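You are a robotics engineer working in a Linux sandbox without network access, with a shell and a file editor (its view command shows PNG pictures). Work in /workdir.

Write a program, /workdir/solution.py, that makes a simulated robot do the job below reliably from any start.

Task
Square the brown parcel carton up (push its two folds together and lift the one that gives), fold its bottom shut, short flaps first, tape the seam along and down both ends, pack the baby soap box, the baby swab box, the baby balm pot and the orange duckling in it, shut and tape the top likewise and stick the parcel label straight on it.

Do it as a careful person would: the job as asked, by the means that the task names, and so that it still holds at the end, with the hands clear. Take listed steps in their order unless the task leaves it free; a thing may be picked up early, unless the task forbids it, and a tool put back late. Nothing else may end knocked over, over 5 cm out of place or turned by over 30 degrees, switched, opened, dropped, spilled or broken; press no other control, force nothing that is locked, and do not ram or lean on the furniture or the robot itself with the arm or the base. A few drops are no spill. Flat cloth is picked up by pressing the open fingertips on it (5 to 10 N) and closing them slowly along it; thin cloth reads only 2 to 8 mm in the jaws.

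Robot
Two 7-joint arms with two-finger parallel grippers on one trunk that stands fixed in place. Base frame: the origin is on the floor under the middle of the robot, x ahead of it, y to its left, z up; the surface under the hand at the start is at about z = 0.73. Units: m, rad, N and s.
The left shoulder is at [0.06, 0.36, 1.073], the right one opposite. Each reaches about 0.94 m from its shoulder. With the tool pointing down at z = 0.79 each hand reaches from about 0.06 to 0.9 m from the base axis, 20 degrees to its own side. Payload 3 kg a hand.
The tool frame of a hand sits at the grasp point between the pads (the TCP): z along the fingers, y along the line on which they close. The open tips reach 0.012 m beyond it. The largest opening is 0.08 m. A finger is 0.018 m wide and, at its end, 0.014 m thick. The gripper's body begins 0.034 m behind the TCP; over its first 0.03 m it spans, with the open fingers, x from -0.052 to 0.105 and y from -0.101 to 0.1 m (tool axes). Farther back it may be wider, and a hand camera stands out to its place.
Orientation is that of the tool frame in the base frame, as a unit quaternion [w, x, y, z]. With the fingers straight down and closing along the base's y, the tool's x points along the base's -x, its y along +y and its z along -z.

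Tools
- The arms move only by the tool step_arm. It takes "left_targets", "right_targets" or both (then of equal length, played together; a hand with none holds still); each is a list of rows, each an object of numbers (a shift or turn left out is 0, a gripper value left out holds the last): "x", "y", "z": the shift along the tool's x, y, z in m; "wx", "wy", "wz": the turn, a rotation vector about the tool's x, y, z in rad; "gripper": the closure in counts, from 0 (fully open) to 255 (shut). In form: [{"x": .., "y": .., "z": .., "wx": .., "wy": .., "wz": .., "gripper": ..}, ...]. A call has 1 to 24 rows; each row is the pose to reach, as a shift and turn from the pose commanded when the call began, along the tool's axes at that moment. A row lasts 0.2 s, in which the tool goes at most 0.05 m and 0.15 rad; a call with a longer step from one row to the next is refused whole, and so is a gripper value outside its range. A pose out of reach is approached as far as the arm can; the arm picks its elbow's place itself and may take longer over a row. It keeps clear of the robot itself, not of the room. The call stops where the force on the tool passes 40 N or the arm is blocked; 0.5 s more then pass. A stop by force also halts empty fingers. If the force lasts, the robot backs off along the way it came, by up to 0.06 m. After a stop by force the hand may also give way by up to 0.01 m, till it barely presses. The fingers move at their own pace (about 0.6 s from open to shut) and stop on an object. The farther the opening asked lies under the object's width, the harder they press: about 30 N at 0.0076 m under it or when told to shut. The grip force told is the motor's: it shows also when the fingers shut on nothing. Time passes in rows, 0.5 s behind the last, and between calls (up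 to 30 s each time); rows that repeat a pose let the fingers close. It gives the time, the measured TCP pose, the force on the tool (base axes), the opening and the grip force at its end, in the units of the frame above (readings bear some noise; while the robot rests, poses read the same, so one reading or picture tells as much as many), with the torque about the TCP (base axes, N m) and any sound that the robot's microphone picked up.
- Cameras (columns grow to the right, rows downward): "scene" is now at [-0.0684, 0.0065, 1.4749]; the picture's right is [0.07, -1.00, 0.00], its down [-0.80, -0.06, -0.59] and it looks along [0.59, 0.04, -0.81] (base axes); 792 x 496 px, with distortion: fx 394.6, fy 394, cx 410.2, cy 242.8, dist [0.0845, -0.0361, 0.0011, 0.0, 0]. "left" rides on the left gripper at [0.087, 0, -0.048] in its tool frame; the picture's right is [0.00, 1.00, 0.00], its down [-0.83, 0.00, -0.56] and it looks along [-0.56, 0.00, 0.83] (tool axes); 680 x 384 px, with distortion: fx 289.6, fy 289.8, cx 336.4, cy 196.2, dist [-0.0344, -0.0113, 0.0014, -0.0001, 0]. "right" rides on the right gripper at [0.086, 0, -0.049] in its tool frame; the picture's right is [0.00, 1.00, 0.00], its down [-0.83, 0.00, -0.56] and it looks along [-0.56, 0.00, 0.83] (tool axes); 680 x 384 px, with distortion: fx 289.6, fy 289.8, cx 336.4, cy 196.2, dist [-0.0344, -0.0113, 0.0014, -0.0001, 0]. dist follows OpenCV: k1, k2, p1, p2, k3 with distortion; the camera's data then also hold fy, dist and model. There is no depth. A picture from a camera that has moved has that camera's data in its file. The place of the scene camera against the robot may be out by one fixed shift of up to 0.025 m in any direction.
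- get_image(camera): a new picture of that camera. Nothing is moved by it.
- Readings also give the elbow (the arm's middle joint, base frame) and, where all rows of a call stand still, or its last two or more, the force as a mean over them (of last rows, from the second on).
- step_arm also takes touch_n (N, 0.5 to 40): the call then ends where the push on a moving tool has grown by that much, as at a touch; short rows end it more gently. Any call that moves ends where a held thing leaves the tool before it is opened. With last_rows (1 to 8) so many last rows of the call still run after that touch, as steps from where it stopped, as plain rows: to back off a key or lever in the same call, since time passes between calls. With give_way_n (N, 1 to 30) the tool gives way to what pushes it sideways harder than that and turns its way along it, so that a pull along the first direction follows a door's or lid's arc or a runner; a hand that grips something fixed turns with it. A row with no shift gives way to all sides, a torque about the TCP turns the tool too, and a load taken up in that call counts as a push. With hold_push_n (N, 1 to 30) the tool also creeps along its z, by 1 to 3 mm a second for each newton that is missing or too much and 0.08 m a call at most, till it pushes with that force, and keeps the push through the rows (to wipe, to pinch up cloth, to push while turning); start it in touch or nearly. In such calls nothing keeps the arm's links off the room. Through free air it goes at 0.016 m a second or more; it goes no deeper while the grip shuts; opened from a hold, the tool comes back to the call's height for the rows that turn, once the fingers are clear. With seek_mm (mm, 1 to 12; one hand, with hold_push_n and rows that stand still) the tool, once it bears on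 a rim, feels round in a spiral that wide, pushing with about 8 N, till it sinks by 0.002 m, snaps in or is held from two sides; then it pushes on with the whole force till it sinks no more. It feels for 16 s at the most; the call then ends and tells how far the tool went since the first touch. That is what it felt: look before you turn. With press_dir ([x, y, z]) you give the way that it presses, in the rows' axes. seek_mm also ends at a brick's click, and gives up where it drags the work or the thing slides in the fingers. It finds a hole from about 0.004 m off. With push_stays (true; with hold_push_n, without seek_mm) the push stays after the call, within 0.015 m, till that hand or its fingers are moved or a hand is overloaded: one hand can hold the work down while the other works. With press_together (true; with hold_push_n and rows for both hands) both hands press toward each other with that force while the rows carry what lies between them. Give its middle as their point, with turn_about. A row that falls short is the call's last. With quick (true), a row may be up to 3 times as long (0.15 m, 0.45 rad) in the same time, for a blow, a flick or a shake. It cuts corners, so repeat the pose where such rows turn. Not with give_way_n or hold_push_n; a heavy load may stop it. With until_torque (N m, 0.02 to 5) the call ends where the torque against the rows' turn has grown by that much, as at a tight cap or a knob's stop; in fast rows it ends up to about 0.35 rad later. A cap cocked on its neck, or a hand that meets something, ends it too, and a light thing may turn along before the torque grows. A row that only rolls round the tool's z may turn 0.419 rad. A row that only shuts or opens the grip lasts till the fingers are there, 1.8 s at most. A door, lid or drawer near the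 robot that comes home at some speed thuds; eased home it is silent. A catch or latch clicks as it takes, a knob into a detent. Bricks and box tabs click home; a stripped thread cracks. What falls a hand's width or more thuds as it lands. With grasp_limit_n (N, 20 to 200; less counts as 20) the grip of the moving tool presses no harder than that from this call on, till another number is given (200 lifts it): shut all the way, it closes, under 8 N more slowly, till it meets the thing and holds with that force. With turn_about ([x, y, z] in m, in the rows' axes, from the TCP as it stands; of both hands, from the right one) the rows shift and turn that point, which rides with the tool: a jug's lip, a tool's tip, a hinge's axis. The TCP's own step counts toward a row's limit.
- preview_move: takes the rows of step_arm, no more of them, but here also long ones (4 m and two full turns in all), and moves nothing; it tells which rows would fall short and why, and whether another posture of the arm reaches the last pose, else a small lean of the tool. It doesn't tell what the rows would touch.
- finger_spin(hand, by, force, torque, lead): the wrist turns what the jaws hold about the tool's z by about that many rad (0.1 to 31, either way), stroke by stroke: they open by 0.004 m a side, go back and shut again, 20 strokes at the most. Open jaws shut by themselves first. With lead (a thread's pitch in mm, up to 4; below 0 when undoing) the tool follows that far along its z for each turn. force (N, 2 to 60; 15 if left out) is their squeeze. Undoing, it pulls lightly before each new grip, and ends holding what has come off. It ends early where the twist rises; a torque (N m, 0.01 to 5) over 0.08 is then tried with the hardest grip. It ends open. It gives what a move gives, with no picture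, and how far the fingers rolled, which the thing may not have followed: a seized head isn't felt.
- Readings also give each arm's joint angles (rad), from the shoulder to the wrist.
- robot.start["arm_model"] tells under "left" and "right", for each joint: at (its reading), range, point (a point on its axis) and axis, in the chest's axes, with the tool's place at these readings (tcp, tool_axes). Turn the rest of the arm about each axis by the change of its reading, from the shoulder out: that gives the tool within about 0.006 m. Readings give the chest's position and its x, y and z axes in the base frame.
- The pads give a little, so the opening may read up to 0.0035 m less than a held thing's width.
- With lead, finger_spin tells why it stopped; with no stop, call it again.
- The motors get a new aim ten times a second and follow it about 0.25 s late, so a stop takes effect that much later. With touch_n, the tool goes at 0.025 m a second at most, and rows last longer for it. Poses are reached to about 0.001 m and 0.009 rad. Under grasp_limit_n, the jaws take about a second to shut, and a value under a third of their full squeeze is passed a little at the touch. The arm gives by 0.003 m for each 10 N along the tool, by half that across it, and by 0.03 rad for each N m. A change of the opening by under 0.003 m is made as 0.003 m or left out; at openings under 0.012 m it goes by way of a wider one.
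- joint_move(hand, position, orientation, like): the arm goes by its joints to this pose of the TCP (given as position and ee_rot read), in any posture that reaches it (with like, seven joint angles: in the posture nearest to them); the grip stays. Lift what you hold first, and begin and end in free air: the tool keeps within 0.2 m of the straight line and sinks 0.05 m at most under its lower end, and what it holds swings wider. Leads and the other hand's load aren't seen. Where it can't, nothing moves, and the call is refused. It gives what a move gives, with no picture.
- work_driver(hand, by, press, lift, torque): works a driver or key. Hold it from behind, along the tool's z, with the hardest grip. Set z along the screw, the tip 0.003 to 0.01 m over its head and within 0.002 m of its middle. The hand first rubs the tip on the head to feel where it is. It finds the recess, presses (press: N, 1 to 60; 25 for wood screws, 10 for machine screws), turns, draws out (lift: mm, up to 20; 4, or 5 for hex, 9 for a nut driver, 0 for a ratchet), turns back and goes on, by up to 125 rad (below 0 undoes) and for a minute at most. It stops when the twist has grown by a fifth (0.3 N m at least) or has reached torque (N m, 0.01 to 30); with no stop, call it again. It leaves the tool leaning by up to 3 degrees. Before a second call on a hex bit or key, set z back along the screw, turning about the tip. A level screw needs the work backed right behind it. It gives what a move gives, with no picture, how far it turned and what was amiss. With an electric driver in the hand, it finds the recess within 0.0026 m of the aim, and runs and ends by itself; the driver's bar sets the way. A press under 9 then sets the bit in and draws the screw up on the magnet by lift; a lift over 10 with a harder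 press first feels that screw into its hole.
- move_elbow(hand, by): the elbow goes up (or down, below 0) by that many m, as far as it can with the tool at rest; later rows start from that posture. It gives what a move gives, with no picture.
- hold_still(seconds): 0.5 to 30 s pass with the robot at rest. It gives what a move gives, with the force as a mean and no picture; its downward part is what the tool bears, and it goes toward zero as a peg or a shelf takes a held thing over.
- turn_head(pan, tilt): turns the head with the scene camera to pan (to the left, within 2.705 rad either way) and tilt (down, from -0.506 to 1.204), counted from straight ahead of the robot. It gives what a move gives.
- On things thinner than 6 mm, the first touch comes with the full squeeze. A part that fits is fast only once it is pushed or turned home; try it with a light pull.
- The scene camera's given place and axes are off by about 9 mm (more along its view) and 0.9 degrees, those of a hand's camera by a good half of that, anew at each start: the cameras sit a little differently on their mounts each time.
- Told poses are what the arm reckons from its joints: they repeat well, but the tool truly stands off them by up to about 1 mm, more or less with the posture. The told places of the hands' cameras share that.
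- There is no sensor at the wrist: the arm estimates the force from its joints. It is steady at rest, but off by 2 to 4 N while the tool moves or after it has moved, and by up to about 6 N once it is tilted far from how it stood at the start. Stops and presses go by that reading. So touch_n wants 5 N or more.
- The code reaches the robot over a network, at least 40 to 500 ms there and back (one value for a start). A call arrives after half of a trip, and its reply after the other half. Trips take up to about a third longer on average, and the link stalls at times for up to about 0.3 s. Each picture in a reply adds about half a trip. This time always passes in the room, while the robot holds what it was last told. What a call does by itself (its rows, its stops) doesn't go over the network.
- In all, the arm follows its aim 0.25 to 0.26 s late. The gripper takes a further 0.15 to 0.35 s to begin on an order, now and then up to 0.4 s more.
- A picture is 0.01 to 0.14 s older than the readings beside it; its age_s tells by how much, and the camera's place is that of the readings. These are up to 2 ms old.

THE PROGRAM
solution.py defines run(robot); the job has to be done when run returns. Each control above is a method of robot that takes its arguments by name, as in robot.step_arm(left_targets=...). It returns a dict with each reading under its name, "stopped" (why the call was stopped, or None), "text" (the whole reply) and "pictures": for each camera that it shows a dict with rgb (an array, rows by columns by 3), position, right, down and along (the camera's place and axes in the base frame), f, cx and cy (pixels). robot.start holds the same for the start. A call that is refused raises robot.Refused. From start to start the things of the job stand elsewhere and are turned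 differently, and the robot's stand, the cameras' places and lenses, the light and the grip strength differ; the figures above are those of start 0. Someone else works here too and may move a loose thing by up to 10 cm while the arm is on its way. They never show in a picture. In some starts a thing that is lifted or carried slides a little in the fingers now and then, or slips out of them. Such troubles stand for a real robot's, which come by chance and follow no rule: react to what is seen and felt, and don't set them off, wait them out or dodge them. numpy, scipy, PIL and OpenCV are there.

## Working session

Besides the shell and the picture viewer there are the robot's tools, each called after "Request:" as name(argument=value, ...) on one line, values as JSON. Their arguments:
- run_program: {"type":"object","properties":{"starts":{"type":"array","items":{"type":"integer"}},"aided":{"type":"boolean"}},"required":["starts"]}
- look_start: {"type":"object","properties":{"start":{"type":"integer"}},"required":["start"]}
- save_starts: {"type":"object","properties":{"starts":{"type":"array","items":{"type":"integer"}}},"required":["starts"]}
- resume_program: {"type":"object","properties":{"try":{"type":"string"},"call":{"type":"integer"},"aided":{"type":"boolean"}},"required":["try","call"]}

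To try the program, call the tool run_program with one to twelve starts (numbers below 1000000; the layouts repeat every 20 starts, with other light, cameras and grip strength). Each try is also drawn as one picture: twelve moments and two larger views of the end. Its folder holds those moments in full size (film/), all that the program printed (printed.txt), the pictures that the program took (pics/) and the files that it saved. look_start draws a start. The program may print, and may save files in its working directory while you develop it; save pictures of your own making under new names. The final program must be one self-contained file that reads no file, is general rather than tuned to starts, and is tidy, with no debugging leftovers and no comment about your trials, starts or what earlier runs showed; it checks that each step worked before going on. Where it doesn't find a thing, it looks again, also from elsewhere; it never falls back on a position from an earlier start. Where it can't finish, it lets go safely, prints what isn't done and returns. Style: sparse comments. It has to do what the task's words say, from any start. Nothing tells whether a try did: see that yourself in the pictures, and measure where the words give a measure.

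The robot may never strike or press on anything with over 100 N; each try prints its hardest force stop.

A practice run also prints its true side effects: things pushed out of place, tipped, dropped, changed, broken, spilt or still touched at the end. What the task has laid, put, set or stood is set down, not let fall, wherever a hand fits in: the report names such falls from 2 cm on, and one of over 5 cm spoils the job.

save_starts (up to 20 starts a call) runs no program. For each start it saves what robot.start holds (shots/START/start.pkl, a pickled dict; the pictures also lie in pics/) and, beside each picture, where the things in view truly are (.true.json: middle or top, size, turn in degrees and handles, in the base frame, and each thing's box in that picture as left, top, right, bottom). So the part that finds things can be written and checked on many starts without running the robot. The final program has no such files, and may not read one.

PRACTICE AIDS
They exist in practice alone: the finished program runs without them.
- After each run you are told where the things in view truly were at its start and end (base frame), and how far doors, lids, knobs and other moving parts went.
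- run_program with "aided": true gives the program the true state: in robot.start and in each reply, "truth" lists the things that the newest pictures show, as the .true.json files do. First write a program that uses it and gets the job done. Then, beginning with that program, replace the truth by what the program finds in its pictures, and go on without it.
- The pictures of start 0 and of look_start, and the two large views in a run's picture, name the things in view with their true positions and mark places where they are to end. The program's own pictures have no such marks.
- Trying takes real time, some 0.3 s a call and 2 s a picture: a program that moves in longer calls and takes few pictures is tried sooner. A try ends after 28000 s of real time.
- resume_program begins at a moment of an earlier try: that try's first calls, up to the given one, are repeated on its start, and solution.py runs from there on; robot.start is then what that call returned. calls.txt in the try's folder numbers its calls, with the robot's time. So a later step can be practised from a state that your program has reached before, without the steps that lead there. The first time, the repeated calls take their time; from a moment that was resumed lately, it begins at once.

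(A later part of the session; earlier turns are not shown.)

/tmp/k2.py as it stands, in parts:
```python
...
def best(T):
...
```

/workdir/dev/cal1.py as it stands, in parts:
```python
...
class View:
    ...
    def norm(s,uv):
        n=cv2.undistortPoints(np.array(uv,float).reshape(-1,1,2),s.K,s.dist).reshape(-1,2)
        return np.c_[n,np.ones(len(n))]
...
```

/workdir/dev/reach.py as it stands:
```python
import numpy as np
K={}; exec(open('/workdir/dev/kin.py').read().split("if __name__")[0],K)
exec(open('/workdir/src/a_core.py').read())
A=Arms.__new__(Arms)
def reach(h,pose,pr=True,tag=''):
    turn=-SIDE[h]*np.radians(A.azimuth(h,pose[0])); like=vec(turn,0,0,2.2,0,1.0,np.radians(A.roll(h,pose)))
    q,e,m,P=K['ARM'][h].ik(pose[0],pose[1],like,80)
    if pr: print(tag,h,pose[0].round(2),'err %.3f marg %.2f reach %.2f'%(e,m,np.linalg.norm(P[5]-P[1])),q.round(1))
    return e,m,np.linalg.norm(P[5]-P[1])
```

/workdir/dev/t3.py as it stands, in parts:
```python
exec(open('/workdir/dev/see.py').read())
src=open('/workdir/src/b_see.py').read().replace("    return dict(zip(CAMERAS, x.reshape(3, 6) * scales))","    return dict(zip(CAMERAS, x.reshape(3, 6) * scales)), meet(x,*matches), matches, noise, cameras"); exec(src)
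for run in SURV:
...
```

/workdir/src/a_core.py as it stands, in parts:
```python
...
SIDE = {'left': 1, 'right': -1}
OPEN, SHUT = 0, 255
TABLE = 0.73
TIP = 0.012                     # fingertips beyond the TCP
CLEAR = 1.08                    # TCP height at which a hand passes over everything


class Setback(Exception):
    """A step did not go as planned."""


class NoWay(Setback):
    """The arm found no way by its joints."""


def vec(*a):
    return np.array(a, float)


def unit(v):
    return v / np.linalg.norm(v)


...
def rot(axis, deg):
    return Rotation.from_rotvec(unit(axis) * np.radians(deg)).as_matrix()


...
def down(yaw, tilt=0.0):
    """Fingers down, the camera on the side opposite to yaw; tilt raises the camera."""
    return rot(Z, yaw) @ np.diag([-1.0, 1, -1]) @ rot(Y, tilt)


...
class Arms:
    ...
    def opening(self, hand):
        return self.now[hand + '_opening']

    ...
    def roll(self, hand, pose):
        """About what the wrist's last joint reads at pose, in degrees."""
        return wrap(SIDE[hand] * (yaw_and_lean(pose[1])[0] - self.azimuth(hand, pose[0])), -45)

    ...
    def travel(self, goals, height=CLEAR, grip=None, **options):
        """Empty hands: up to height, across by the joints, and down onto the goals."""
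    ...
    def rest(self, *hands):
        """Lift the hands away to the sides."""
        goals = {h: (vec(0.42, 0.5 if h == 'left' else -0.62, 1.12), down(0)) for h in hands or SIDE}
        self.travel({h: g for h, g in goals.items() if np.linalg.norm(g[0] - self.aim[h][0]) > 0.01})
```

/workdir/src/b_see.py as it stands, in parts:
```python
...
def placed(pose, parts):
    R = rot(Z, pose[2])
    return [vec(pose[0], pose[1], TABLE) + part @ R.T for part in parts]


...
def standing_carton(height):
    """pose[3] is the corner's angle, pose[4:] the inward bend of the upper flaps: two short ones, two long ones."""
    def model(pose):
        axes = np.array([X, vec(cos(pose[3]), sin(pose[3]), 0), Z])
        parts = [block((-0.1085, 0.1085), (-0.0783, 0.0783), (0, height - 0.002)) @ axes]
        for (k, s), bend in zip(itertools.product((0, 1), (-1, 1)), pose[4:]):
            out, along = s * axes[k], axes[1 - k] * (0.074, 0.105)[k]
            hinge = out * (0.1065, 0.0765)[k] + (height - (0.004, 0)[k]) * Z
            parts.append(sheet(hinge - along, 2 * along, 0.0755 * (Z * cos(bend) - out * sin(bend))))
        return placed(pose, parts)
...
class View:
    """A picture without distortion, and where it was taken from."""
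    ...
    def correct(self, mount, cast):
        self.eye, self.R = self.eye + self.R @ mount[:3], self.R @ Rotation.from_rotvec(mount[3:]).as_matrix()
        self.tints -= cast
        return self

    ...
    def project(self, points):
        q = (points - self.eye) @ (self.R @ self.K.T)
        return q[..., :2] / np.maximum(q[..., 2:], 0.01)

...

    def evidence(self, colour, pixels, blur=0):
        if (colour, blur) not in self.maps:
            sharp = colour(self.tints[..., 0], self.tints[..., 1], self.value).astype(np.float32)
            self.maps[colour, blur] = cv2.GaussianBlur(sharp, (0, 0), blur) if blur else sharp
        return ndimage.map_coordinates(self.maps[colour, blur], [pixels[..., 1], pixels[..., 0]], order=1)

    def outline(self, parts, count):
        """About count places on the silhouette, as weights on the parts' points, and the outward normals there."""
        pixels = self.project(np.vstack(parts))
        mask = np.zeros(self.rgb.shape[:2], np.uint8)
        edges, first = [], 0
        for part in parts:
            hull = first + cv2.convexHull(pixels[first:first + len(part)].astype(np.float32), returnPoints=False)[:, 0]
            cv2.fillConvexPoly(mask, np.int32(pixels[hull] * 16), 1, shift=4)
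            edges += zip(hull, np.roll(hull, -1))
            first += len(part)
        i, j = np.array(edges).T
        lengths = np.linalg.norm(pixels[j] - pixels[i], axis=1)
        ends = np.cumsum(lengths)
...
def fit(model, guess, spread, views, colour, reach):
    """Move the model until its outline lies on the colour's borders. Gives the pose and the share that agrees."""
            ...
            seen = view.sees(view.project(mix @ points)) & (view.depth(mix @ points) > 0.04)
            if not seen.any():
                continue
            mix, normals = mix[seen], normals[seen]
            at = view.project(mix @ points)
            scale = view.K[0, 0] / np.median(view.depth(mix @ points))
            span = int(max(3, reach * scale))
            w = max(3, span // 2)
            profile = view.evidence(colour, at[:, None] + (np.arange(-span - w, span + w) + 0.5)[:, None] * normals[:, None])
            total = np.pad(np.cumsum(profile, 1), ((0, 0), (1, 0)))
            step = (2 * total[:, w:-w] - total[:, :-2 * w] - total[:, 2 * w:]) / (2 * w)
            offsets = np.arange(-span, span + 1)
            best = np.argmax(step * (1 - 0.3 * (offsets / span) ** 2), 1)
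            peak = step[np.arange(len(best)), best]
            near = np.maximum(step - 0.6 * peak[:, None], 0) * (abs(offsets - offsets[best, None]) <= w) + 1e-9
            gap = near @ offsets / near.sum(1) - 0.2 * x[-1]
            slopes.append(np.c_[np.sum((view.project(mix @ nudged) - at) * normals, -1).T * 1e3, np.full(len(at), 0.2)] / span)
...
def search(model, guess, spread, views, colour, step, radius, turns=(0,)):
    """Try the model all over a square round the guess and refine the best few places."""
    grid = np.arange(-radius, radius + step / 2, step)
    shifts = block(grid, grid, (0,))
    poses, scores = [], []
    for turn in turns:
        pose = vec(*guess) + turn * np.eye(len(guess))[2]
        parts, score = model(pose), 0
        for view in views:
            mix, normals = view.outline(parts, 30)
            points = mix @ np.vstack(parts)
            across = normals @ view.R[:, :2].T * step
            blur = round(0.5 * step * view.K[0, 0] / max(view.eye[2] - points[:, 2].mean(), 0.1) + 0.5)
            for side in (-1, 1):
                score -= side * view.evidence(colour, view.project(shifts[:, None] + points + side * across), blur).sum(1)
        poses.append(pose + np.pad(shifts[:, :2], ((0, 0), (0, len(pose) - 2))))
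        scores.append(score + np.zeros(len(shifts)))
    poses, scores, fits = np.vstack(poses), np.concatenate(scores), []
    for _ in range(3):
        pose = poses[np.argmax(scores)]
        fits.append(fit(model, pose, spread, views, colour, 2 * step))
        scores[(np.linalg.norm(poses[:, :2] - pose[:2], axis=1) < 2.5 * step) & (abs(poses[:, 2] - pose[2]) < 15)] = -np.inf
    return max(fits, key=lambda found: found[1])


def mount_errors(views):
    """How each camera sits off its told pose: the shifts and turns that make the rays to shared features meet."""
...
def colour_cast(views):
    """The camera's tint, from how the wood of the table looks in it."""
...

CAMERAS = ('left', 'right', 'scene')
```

View /tmp/m.png

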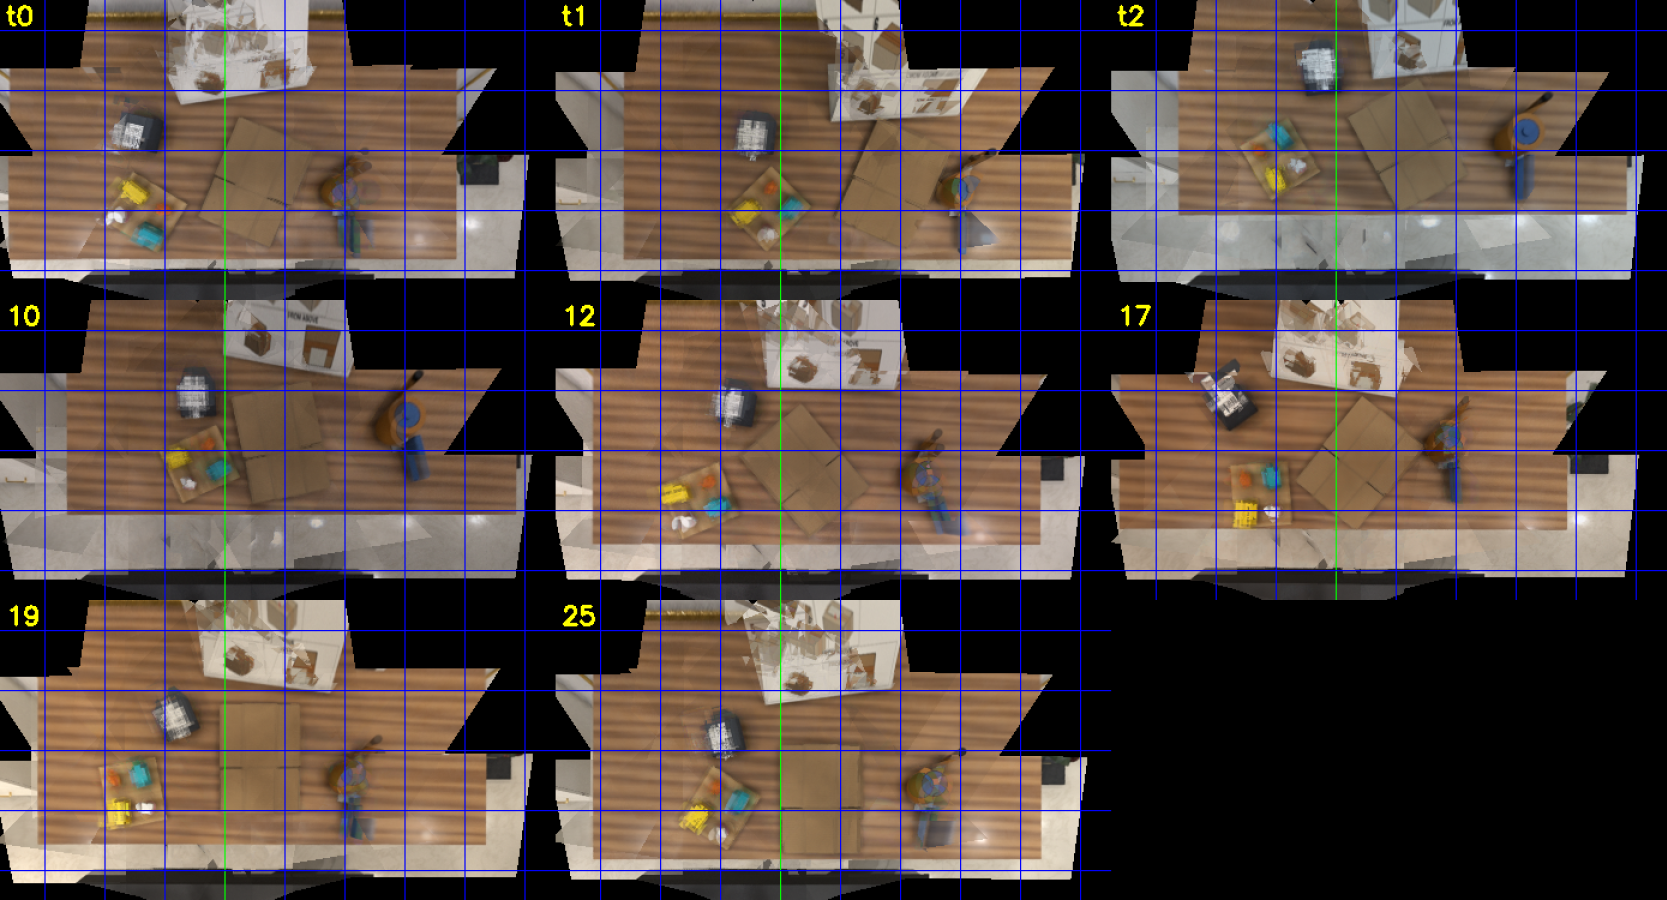

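```bash
cd /workdir; mkdir -p old && cp src/*.py old/ && python3 - <<'E'
s=open('src/b_see.py').read()
s=s.replace("\n\nCAMERAS = ('left', 'right', 'scene')\n","")
s=s.replace('''        return ndimage.map_coordinates(self.maps[colour, blur], [pixels[..., 1], pixels[..., 0]], order=1)

    def outline(self, parts, count):
        """About count places on the silhouette, as weights on the parts' points, and the outward normals there."""
        pixels = self.project(np.vstack(parts))
        mask = np.zeros(self.rgb.shape[:2], np.uint8)
        edges, first = [], 0
        for part in parts:
            hull = first + cv2.convexHull(pixels[first:first + len(part)].astype(np.float32), returnPoints=False)[:, 0]
            cv2.fillConvexPoly(mask, np.int32(pixels[hull] * 16), 1, shift=4)
            edges += zip(hull, np.roll(hull, -1))
            first += len(part)
        i, j = np.array(edges).T
''','''        return self.maps[colour, blur]

    def sample(self, colour, pixels, blur=0):
        return ndimage.map_coordinates(self.evidence(colour, blur), [pixels[..., 1], pixels[..., 0]], order=1)

    def silhouette(self, parts):
        """The parts' mask, their points' pixels, and the edges of each part's hull as pairs of indices."""
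        pixels = self.project(np.vstack(parts))
        mask = np.zeros(self.rgb.shape[:2], np.uint8)
        edges, first = [], 0
        for part in parts:
            hull = first + cv2.convexHull(pixels[first:first + len(part)].astype(np.float32), returnPoints=False)[:, 0]
            cv2.fillConvexPoly(mask, np.int32(pixels[hull] * 16), 1, shift=4)
            edges += zip(hull, np.roll(hull, -1))
            first += len(part)
        return mask, pixels, np.array(edges).T

    def cover(self, parts, colour):
        return self.evidence(colour)[self.silhouette(parts)[0] > 0].sum()

    def outline(self, parts, count):
        """About count places on the silhouette, as weights on the parts' points, and the outward normals there."""
        mask, pixels, (i, j) = self.silhouette(parts)
''')
s=s.replace("def evidence(self, colour, pixels, blur=0):","def evidence(self, colour, blur=0):")
s=s.replace("profile = view.evidence(","profile = view.sample(").replace("side * view.evidence(","side * view.sample(")
s=s.rstrip()+'''


class Thing:
    """What a thing looks like, how to look at it, and its pose as last seen."""

    def __init__(self, name, hand, model, colour, pose, spread, step, turns, vantages):
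        self.name, self.hand, self.model, self.colour = name, hand, model, colour
        self.pose, self.spread, self.step, self.turns, self.vantages = vec(*pose), spread, step, turns, vantages
        self.views = []

    @property
    def place(self):
        return vec(self.pose[0], self.pose[1], 0)

    @property
    def yaw(self):
        return self.pose[2]

    def middle(self):
        points = np.vstack(self.model(self.pose))
        return (points.min(0) + points.max(0)) / 2

    def match(self, views, radius):
        return search(self.model, self.pose, self.spread, views, self.colour, self.step, radius, self.turns)


class Gift(Thing):
    """pose[3] is the height of its foot over the table."""

    def __init__(self, name, parts, colour, turns, **packing):
        super().__init__(name, 'left', lambda pose: [part + pose[3] * Z for part in placed(pose, parts)], colour,
                         (0.5, 0.15, 0, BOARD), (0.02, 0.02, 30, 0.003), 0.008, turns, [(-45, 0.07, 0.25)])
        self.size = np.ptp(np.vstack(parts), axis=0)
        self.__dict__.update(packing)


class Box(Thing):
    """The squared carton, standing with its upper hinges at the given height."""

    def __init__(self, height):
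        self.height = height
        super().__init__('carton', 'right', standing_carton(height), card, (0, 0, 0, 90, 0, 0, 0, 0),
                         (0.03, 0.03, 10, 3, 8, 8, 8, 8), 0.015, (0, -15, 15, -30, 30),
                         [(yaw, 0.21, 0.27 + height / 2) for yaw in (135, -45)])

    @property
    def rim(self):
        return self.place + (TABLE + self.height) * Z

    @property
    def shorts(self):
        return self.pose[4:6]

    @property
    def longs(self):
        return self.pose[6:]

    def toward(self, way):
        """Its long and its short axis, each pointing that way."""
        return [axis if axis @ way >= 0 else -axis for axis in rot(Z, self.yaw).T[:2]]

    def long(self, side):
        return self.longs[int(rot(Z, self.yaw)[:, 1] @ side > 0)]

    def match(self, views, radius):
        pose, share = super().match(views, radius)
        bends = np.arange(-70, 91, 10.0)
        for k in range(4, 8):
            tries = [np.r_[pose[:k], bend, pose[k + 1:]] for bend in (pose[k], *bends)]
            pose = max(tries, key=lambda p: sum(v.cover(self.model(p), card) for v in views) - 8 * abs(p[k] - pose[k]))
        return fit(self.model, pose, self.spread, views, card, 0.012)


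class Eyes:
    """Finds things by fitting their shapes to the pictures of the hands' cameras."""

    def __init__(self, arms):
        self.arms = arms
        self.errors = {}

    def snap(self, camera):
        view = View(camera, self.arms.robot.get_image(camera=camera)['pictures'][camera])
        return view.correct(*self.errors[camera]) if self.errors else view

    def look(self, hand, point, yaw, offset, height):
        """Take a picture of the point from that far back along yaw and that high."""
        R = down(yaw, 28 - np.degrees(np.arctan2(offset, height)))
        tcp = point - offset * rot(Z, yaw) @ X + height * Z - R @ vec(0.087, 0, -0.048)
        shoulder = vec(0.06, 0.36 * SIDE[hand], tcp[2] - 0.2 * R[2, 2])
        wrist = tcp - 0.2 * R[:, 2] - shoulder
        tcp += np.clip(np.linalg.norm(wrist), 0.36, 0.72) * unit(wrist) - wrist
        self.arms.rest('left' if hand == 'right' else 'right')
        self.arms.travel({hand: (tcp, R)}, height=max(1.0, min(CLEAR, tcp[2])), grip=OPEN if self.arms.opening(hand) < 0.07 else None)
        return self.snap(hand)

    def survey(self):
        """Look over the table from all sides, and learn the cameras' errors from it."""
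        self.arms.rest()
        views = [self.snap('scene')]
        for hand, stops in SURVEY.items():
            for x, y, yaw, tilt in stops:
                self.arms.travel({hand: (vec(x, y, CLEAR), down(yaw, tilt))})
                views.append(self.snap(hand))
            self.arms.rest(hand)
        mounts = mount_errors(views)
        self.errors = {c: (mounts[c], colour_cast([v for v in views if v.camera == c])) for c in CAMERAS}
        return [view.correct(*self.errors[view.camera]) for view in views][1:]

    def find(self, *forms):
        """Look for a thing where it was, then farther around. Gives the one of its forms that fits best."""
        first = forms[0]
        for attempt in range(4):
            aim, wide = first.middle(), attempt == 2
            vantages = [(yaw * SIDE[first.hand], 0.05, 1.2 - aim[2]) for yaw in (0, -90)] if wide else first.vantages
            views = [self.look(first.hand, aim, *vantage) for vantage in vantages]
            pose, share, thing = max(((*form.match(views, 0.32 if wide else 0.12), form) for form in forms), key=lambda m: m[1])
            if share > FOUND:
                thing.pose, thing.views, first = pose, views, thing
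                if not wide and np.linalg.norm((thing.middle() - aim)[:2]) < 0.05:
                    return thing
        raise Setback('the %s is not to be found' % first.name)

    def confirm(self, thing, *cameras):
        """A last look from where the hands are now: the thing must still be in its place."""
        views = [self.snap(camera) for camera in cameras]

    def seen(self, views, colour, points):
        """The share of the points that have the colour in the view that shows them best."""
        return max(np.mean(view.sample(colour, view.project(points)) > 0) for view in views)


def border(views, start, way, along):
    """How far from start, going that way, the table top begins."""
    steps = np.arange(0, 0.45, 0.002)
    points = start + steps[:, None, None] * way + np.linspace(-1, 1, 21)[:, None] * along
    total = np.zeros(len(steps))
    for view in views:
        pixels = view.project(points)
        total += (view.sample(wood, pixels) * (pixels[..., 1] < 280)).sum(1)
    return steps[np.argmin(np.cumsum(total))]
'''
open('src/b_see.py','w').write(s)
s=open('src/a_core.py').read()
s=s.replace("""CLEAR = 1.08                    # TCP height at which a hand passes over everything
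""","""CLEAR = 1.08                    # TCP height at which a hand passes over everything
BOARD = 0.008                   # thickness of the gift board
FOUND = 0.5                     # share of an outline that has to agree with the pictures
CAMERAS = ('left', 'right', 'scene')
SURVEY = {                      # x, y, yaw and tilt of the hand
    'right': ((0.45, -0.55, 0, 24), (0.45, -0.2, 0, 0), (0.52, 0.02, 40, 0), (0.55, 0.04, 90, 15), (0.6, 0, 170, 25),
              (0.55, 0, -55, 20)),
    'left': ((0.45, 0.25, 0, 18), (0.45, 0.1, 0, 0), (0.5, 0.2, -45, -5), (0.55, 0.15, -90, 15), (0.62, 0.15, -170, 25),
             (0.56, 0.1, 60, 20))}
""")
open('src/a_core.py','w').write(s)
E
python3 - <<'E'
exec(open('/workdir/dev/reach.py').read())
for h,vs in SURVEY.items():
    for x,y,yaw,t in vs: reach(h,(vec(x,y,1.08),down(yaw,t)),tag=(yaw,t))
E
```

```text
(0, 24) right [ 0.45 -0.55  1.08] err 0.000 marg 0.91 reach 0.49 [-0.3 -0.1 -0.1  2.1 -0.2  1.5 -0.3]
(0, 0) right [ 0.45 -0.2   1.08] err 0.000 marg 0.58 reach 0.40 [ 0.3 -0.4  0.1  2.5  0.   1.1  0.4]
(40, 0) right [0.52 0.02 1.08] err 0.000 marg 1.17 reach 0.55 [ 0.5  0.1  0.2  1.9 -0.   1.1  0. ]
(90, 15) right [0.55 0.04 1.08] err 0.000 marg 1.36 reach 0.62 [ 0.6  0.4  0.1  1.5 -0.2  1.4 -0.8]
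(170, 25) right [0.6  0.   1.08] err 0.000 marg 1.11 reach 0.54 [ 0.5  0.2  0.1  1.9 -0.5  0.8 -2. ]
(-55, 20) right [0.55 0.   1.08] err 0.000 marg 0.71 reach 0.56 [0.4 0.2 0.1 1.8 0.4 1.2 1.4]
(0, 18) left [0.45 0.25 1.08] err 0.000 marg 0.76 reach 0.45 [ 0.2 -0.2  0.1  2.3  0.1  1.4  0.2]
(0, 0) left [0.45 0.1  1.08] err 0.000 marg 0.72 reach 0.44 [ 0.4 -0.2  0.1  2.3  0.   1.1  0.6]
(-45, -5) left [0.5  0.2  1.08] err 0.000 marg 0.66 reach 0.42 [ 0.3 -0.3  0.1  2.4  0.1  1.  -0.5]
(-90, 15) left [0.55 0.15 1.08] err 0.000 marg 1.03 reach 0.52 [ 0.4  0.   0.1  2.  -0.2  1.2 -1. ]
(-170, 25) left [0.62 0.15 1.08] err 0.000 marg 0.86 reach 0.48 [ 0.3 -0.   0.1  2.2 -0.4  0.6 -2.3]
(60, 20) left [0.56 0.1  1.08] err 0.000 marg 0.81 reach 0.53 [0.3 0.1 0.1 2.  0.4 1.2 1.3]
```

```bash
cd /workdir; ls; ls src dev old runs | head -150; cat mk.sh; wc -l src/*
```

```text
__pycache__
dev
mk.sh
old
pics
runs
shots
solution.py
src
st19
start0
dev:
base0.py
base1.py
cal1.py
cal2.py
ch1.py
cl.py
col1.py
coll.py
crop.sh
data.py
dry.py
e1.py
e10.py
e11.py
e12.py
e13.py
e14.py
e15.py
e16.py
e17.py
e18.py
e19.py
e2.py
e20.py
e21.py
e22.py
e23.py
e24.py
e25.py
e26.py
e27.py
e28.py
e29.py
e3.py
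e30.py
e31.py
e32.py
e33.py
e34.py
e35.py
e36.py
e4.py
e5.py
e6.py
e7.py
e8.py
e9.py
fl.py
gun.py
handm.py
kin.py
lay.py
lay20.py
m.sh
mont.py
reach.py
scan.py
see.py
spots.py
sq.py
t1.py
t2.py
t3.py
t4.py
t5.py
t6.py
t7.py
t8.py
t9.py
tr.py
vz.py
x1.py
x2.py
x3.py

old:
a_core.py
aid.py
b_see.py
c_job.py
d_run.py

runs:
002_start5
003_start5
004_start5
005_start5
006_start5
007_start5
008_start19
009_start19
010_start19
011_start19
012_start19
013_start19
014_start19
015_start19
016_start19
017_start19
018_start19
019_start19
020_start19
021_start19
022_start19
023_start19
024_start19
025_start19
026_start19
027_start19
028_start19
029_start19
030_start19
031_start19
032_start19
033_start19
034_start19
035_start19
036_start19
037_start19
038_start19
039_start19
040_start19
041_start19
042_start19
043_start19
044_start19
045_start19
046_start19
047_start19
048_start19
049_start19
050_start19
051_start19
052_start19
053_start19
054_start19
055_start19
056_start19
057_start19
058_start19
059_start19
060_start19
061_start19
062_start19
063_start19
064_start19
065_start19
066_start19
067_start19
#!/bin/bash
# mk.sh FIRST LAST [STATE]
cd /workdir/src
{ cat a_core.py aid.py c_job.py; echo "FIRST='$1'; LAST='$2'; array=np.array; STATE=${3:-None}"; cat d_run.py; } > ../solution.py
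python3 -m py_compile ../solution.py
  216 src/a_core.py
  113 src/aid.py
  430 src/b_see.py
  448 src/c_job.py
   28 src/d_run.py
 1235 total
```

```bash
cd /workdir; cat src/a_core.py
```

```text
"""Set up a flat carton, tape it, pack four gifts, tape it shut and label it."""
import itertools

import cv2
import numpy as np
from scipy import ndimage
from scipy.optimize import least_squares
from scipy.spatial.transform import Rotation

X, Y, Z = np.eye(3)
SIDE = {'left': 1, 'right': -1}
OPEN, SHUT = 0, 255
TABLE = 0.73
TIP = 0.012                     # fingertips beyond the TCP
CLEAR = 1.08                    # TCP height at which a hand passes over everything
BOARD = 0.008                   # thickness of the gift board
FOUND = 0.5                     # share of an outline that has to agree with the pictures
CAMERAS = ('left', 'right', 'scene')
SURVEY = {                      # x, y, yaw and tilt of the hand
    'right': ((0.45, -0.55, 0, 24), (0.45, -0.2, 0, 0), (0.52, 0.02, 40, 0), (0.55, 0.04, 90, 15), (0.6, 0, 170, 25),
              (0.55, 0, -55, 20)),
    'left': ((0.45, 0.25, 0, 18), (0.45, 0.1, 0, 0), (0.5, 0.2, -45, -5), (0.55, 0.15, -90, 15), (0.62, 0.15, -170, 25),
             (0.56, 0.1, 60, 20))}


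class Setback(Exception):
    """A step did not go as planned."""


class NoWay(Setback):
    """The arm found no way by its joints."""


def vec(*a):
    return np.array(a, float)


def unit(v):
    return v / np.linalg.norm(v)


def sin(deg):
    return np.sin(np.radians(deg))


def cos(deg):
    return np.cos(np.radians(deg))


def bearing(v):
    return np.degrees(np.arctan2(v[1], v[0]))


def wrap(deg, about=0.0, period=360.0):
    return about + (deg - about + period / 2) % period - period / 2


def rot(axis, deg):
    return Rotation.from_rotvec(unit(axis) * np.radians(deg)).as_matrix()


def frame(z, x):
    z = unit(z)
    x = unit(x - z * (x @ z))
    return np.column_stack([x, np.cross(z, x), z])


def down(yaw, tilt=0.0):
    """Fingers down, the camera on the side opposite to yaw; tilt raises the camera."""
    return rot(Z, yaw) @ np.diag([-1.0, 1, -1]) @ rot(Y, tilt)


def by_tips(point, R):
    return point - TIP * R[:, 2], R


def shifted(pose, by):
    return pose[0] + by, pose[1]


def at_height(pose, z):
    return vec(pose[0][0], pose[0][1], z), pose[1]


def counts(opening):
    return int(np.clip(255 * (1 - opening / 0.08), OPEN, SHUT))


def yaw_and_lean(R):
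    axis = np.cross(-Z, R[:, 2])
    lean = axis * np.arccos(np.clip(-R[2, 2], -1, 1)) / max(np.linalg.norm(axis), 1e-9)
    return bearing(-(Rotation.from_rotvec(-lean).as_matrix() @ R)[:, 0]), lean


class Arms:
    """Moves in the base frame. A pose is (position, rotation matrix)."""

    def __init__(self, robot):
        self.robot = robot
        self.now = robot.start
        self.aim = {h: self.pose(h) for h in SIDE}
        self.heard = ''

    def pose(self, hand):
        w, x, y, z = self.now[hand + '_ee_rot']
        return vec(*self.now[hand + '_position']), Rotation.from_quat([x, y, z, w]).as_matrix()

    def force(self, hand):
        return vec(*self.now[hand + '_wrist_force'])

    def opening(self, hand):
        return self.now[hand + '_opening']

    def note(self, reply):
        self.now = reply
        self.heard += ''.join(line for line in reply['text'].split('\n') if line.startswith('heard'))

    def wait(self, seconds=0.5):
        self.note(self.robot.hold_still(seconds=seconds))

    def grip(self, hand, value, limit=200):
        self.note(self.robot.step_arm(**{hand + '_targets': [{'gripper': value}] * 2}, grasp_limit_n=limit))
        return self.opening(hand)

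    def move(self, ways, speed=0.2, spin=35, grip=None, **options):
        """Take each hand through its poses (m/s, deg/s). True if a touch ended the move."""
        ways = {h: w if isinstance(w, list) else [w] for h, w in ways.items()}
        rows = {h: [] for h in ways}
        last = dict(self.aim)
        for poses in zip(*ways.values()):
            steps = {h: (p - last[h][0], Rotation.from_matrix(last[h][1].T @ R).as_rotvec())
                     for h, (p, R) in zip(ways, poses)}
            seconds = max(max(np.linalg.norm(d) / speed, np.linalg.norm(r) / np.radians(spin))
                          for d, r in steps.values())
            n = max(1, int(np.ceil(seconds / 0.2 - 1e-6)))
            for h, (d, r) in steps.items():
                p, R = last[h]
                rows[h] += [(p + d * i / n, R @ Rotation.from_rotvec(r * i / n).as_matrix()) for i in range(1, n + 1)]
                last[h] = rows[h][-1]
        for first in range(0, len(next(iter(rows.values()))), 24):
            part = {h: r[first:first + 24] for h, r in rows.items()}
            targets = {h + '_targets': [self.row(h, pose, grip) for pose in r] for h, r in part.items()}
            self.note(self.robot.step_arm(**targets, **options))
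            short = 'out of reach' in self.now['text']
            for h in ways:
                self.aim[h] = self.pose(h) if short or self.now['stopped'] else part[h][-1]
            if short:
                raise Setback(next(line for line in self.now['text'].split('\n') if 'out of reach' in line))
            if self.now['stopped']:
                if 'touch_n' in options and 'as was asked' in self.now['stopped']:
                    return True
                raise Setback(self.now['stopped'])
        return False

    def row(self, hand, pose, grip):
        p, R = self.aim[hand]
        step = np.r_[R.T @ (pose[0] - p), Rotation.from_matrix(R.T @ pose[1]).as_rotvec()]
        row = dict(zip(('x', 'y', 'z', 'wx', 'wy', 'wz'), map(float, step)))
        value = grip.get(hand) if isinstance(grip, dict) else grip
        return row if value is None else dict(row, gripper=value)

    @staticmethod
    def azimuth(hand, p):
        return bearing(p - vec(0.06, 0.36 * SIDE[hand], 0))

    def roll(self, hand, pose):
        """About what the wrist's last joint reads at pose, in degrees."""
        return wrap(SIDE[hand] * (yaw_and_lean(pose[1])[0] - self.azimuth(hand, pose[0])), -45)

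    def rise(self, hands, height, **options):
        low = {h: at_height(self.aim[h], height) for h in hands if self.aim[h][0][2] < height - 0.002}
        if low:
            self.move(low, **options)

    def carry(self, hand, pose, height, **options):
        """Up to height, across without winding the wrist past its stops, and down onto pose."""
        self.rise([hand], height, **options)
        (p0, R0), (p1, R1) = self.aim[hand], at_height(pose, max(height, pose[0][2]))
        (y0, lean0), (y1, lean1) = yaw_and_lean(R0), yaw_and_lean(R1)
        y0, y1 = (self.azimuth(hand, p) + SIDE[hand] * self.roll(hand, (p, R)) for p, R in ((p0, R0), (p1, R1)))
        self.move({hand: [(p0 + (p1 - p0) * f, Rotation.from_rotvec(lean0 + (lean1 - lean0) * f).as_matrix()
                           @ down(y0 + (y1 - y0) * f)) for f in np.linspace(0, 1, 7)[1:]] + [pose]}, **options)

    def travel(self, goals, height=CLEAR, grip=None, **options):
        """Empty hands: up to height, across by the joints, and down onto the goals."""
        self.rise(goals, height)
        for hand in sorted(goals, key=lambda h: SIDE[h] * self.aim[h][0][1] - 0.17 * (h == 'right')):
            goal = goals[hand]
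            above = at_height(goal, max(height, goal[0][2]))
            try:
                self.fly(hand, above)
            except NoWay:
                print('   (no way)', hand, above[0])
                self.carry(hand, above, height)
                self.fly(hand, above)
        if grip is not None or any(goal[0][2] < height for goal in goals.values()):
            self.move(goals, grip=grip, **options)

    def fly(self, hand, pose, like=None):
        """Go by the joints, through free air, into the posture nearest to like (elbow up if left out)."""
        turn = -SIDE[hand] * np.radians(self.azimuth(hand, pose[0]))
        like = like or (turn, 0, 0, 2.2, 0, 1.0, np.radians(self.roll(hand, pose)))
        x, y, z, w = map(float, Rotation.from_matrix(pose[1]).as_quat())
        try:
            self.note(self.robot.joint_move(hand=hand, position=[float(c) for c in pose[0]],
                                            orientation=[w, x, y, z], like=[float(q) for q in like]))
        except self.robot.Refused as refusal:
            raise NoWay(str(refusal))
        self.aim[hand] = self.pose(hand) if self.now['stopped'] else pose
        if self.now['stopped']:
            raise Setback(self.now['stopped'])

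    def rest(self, *hands):
        """Lift the hands away to the sides."""
        goals = {h: (vec(0.42, 0.5 if h == 'left' else -0.62, 1.12), down(0)) for h in hands or SIDE}
        self.travel({h: g for h, g in goals.items() if np.linalg.norm(g[0] - self.aim[h][0]) > 0.01})
```

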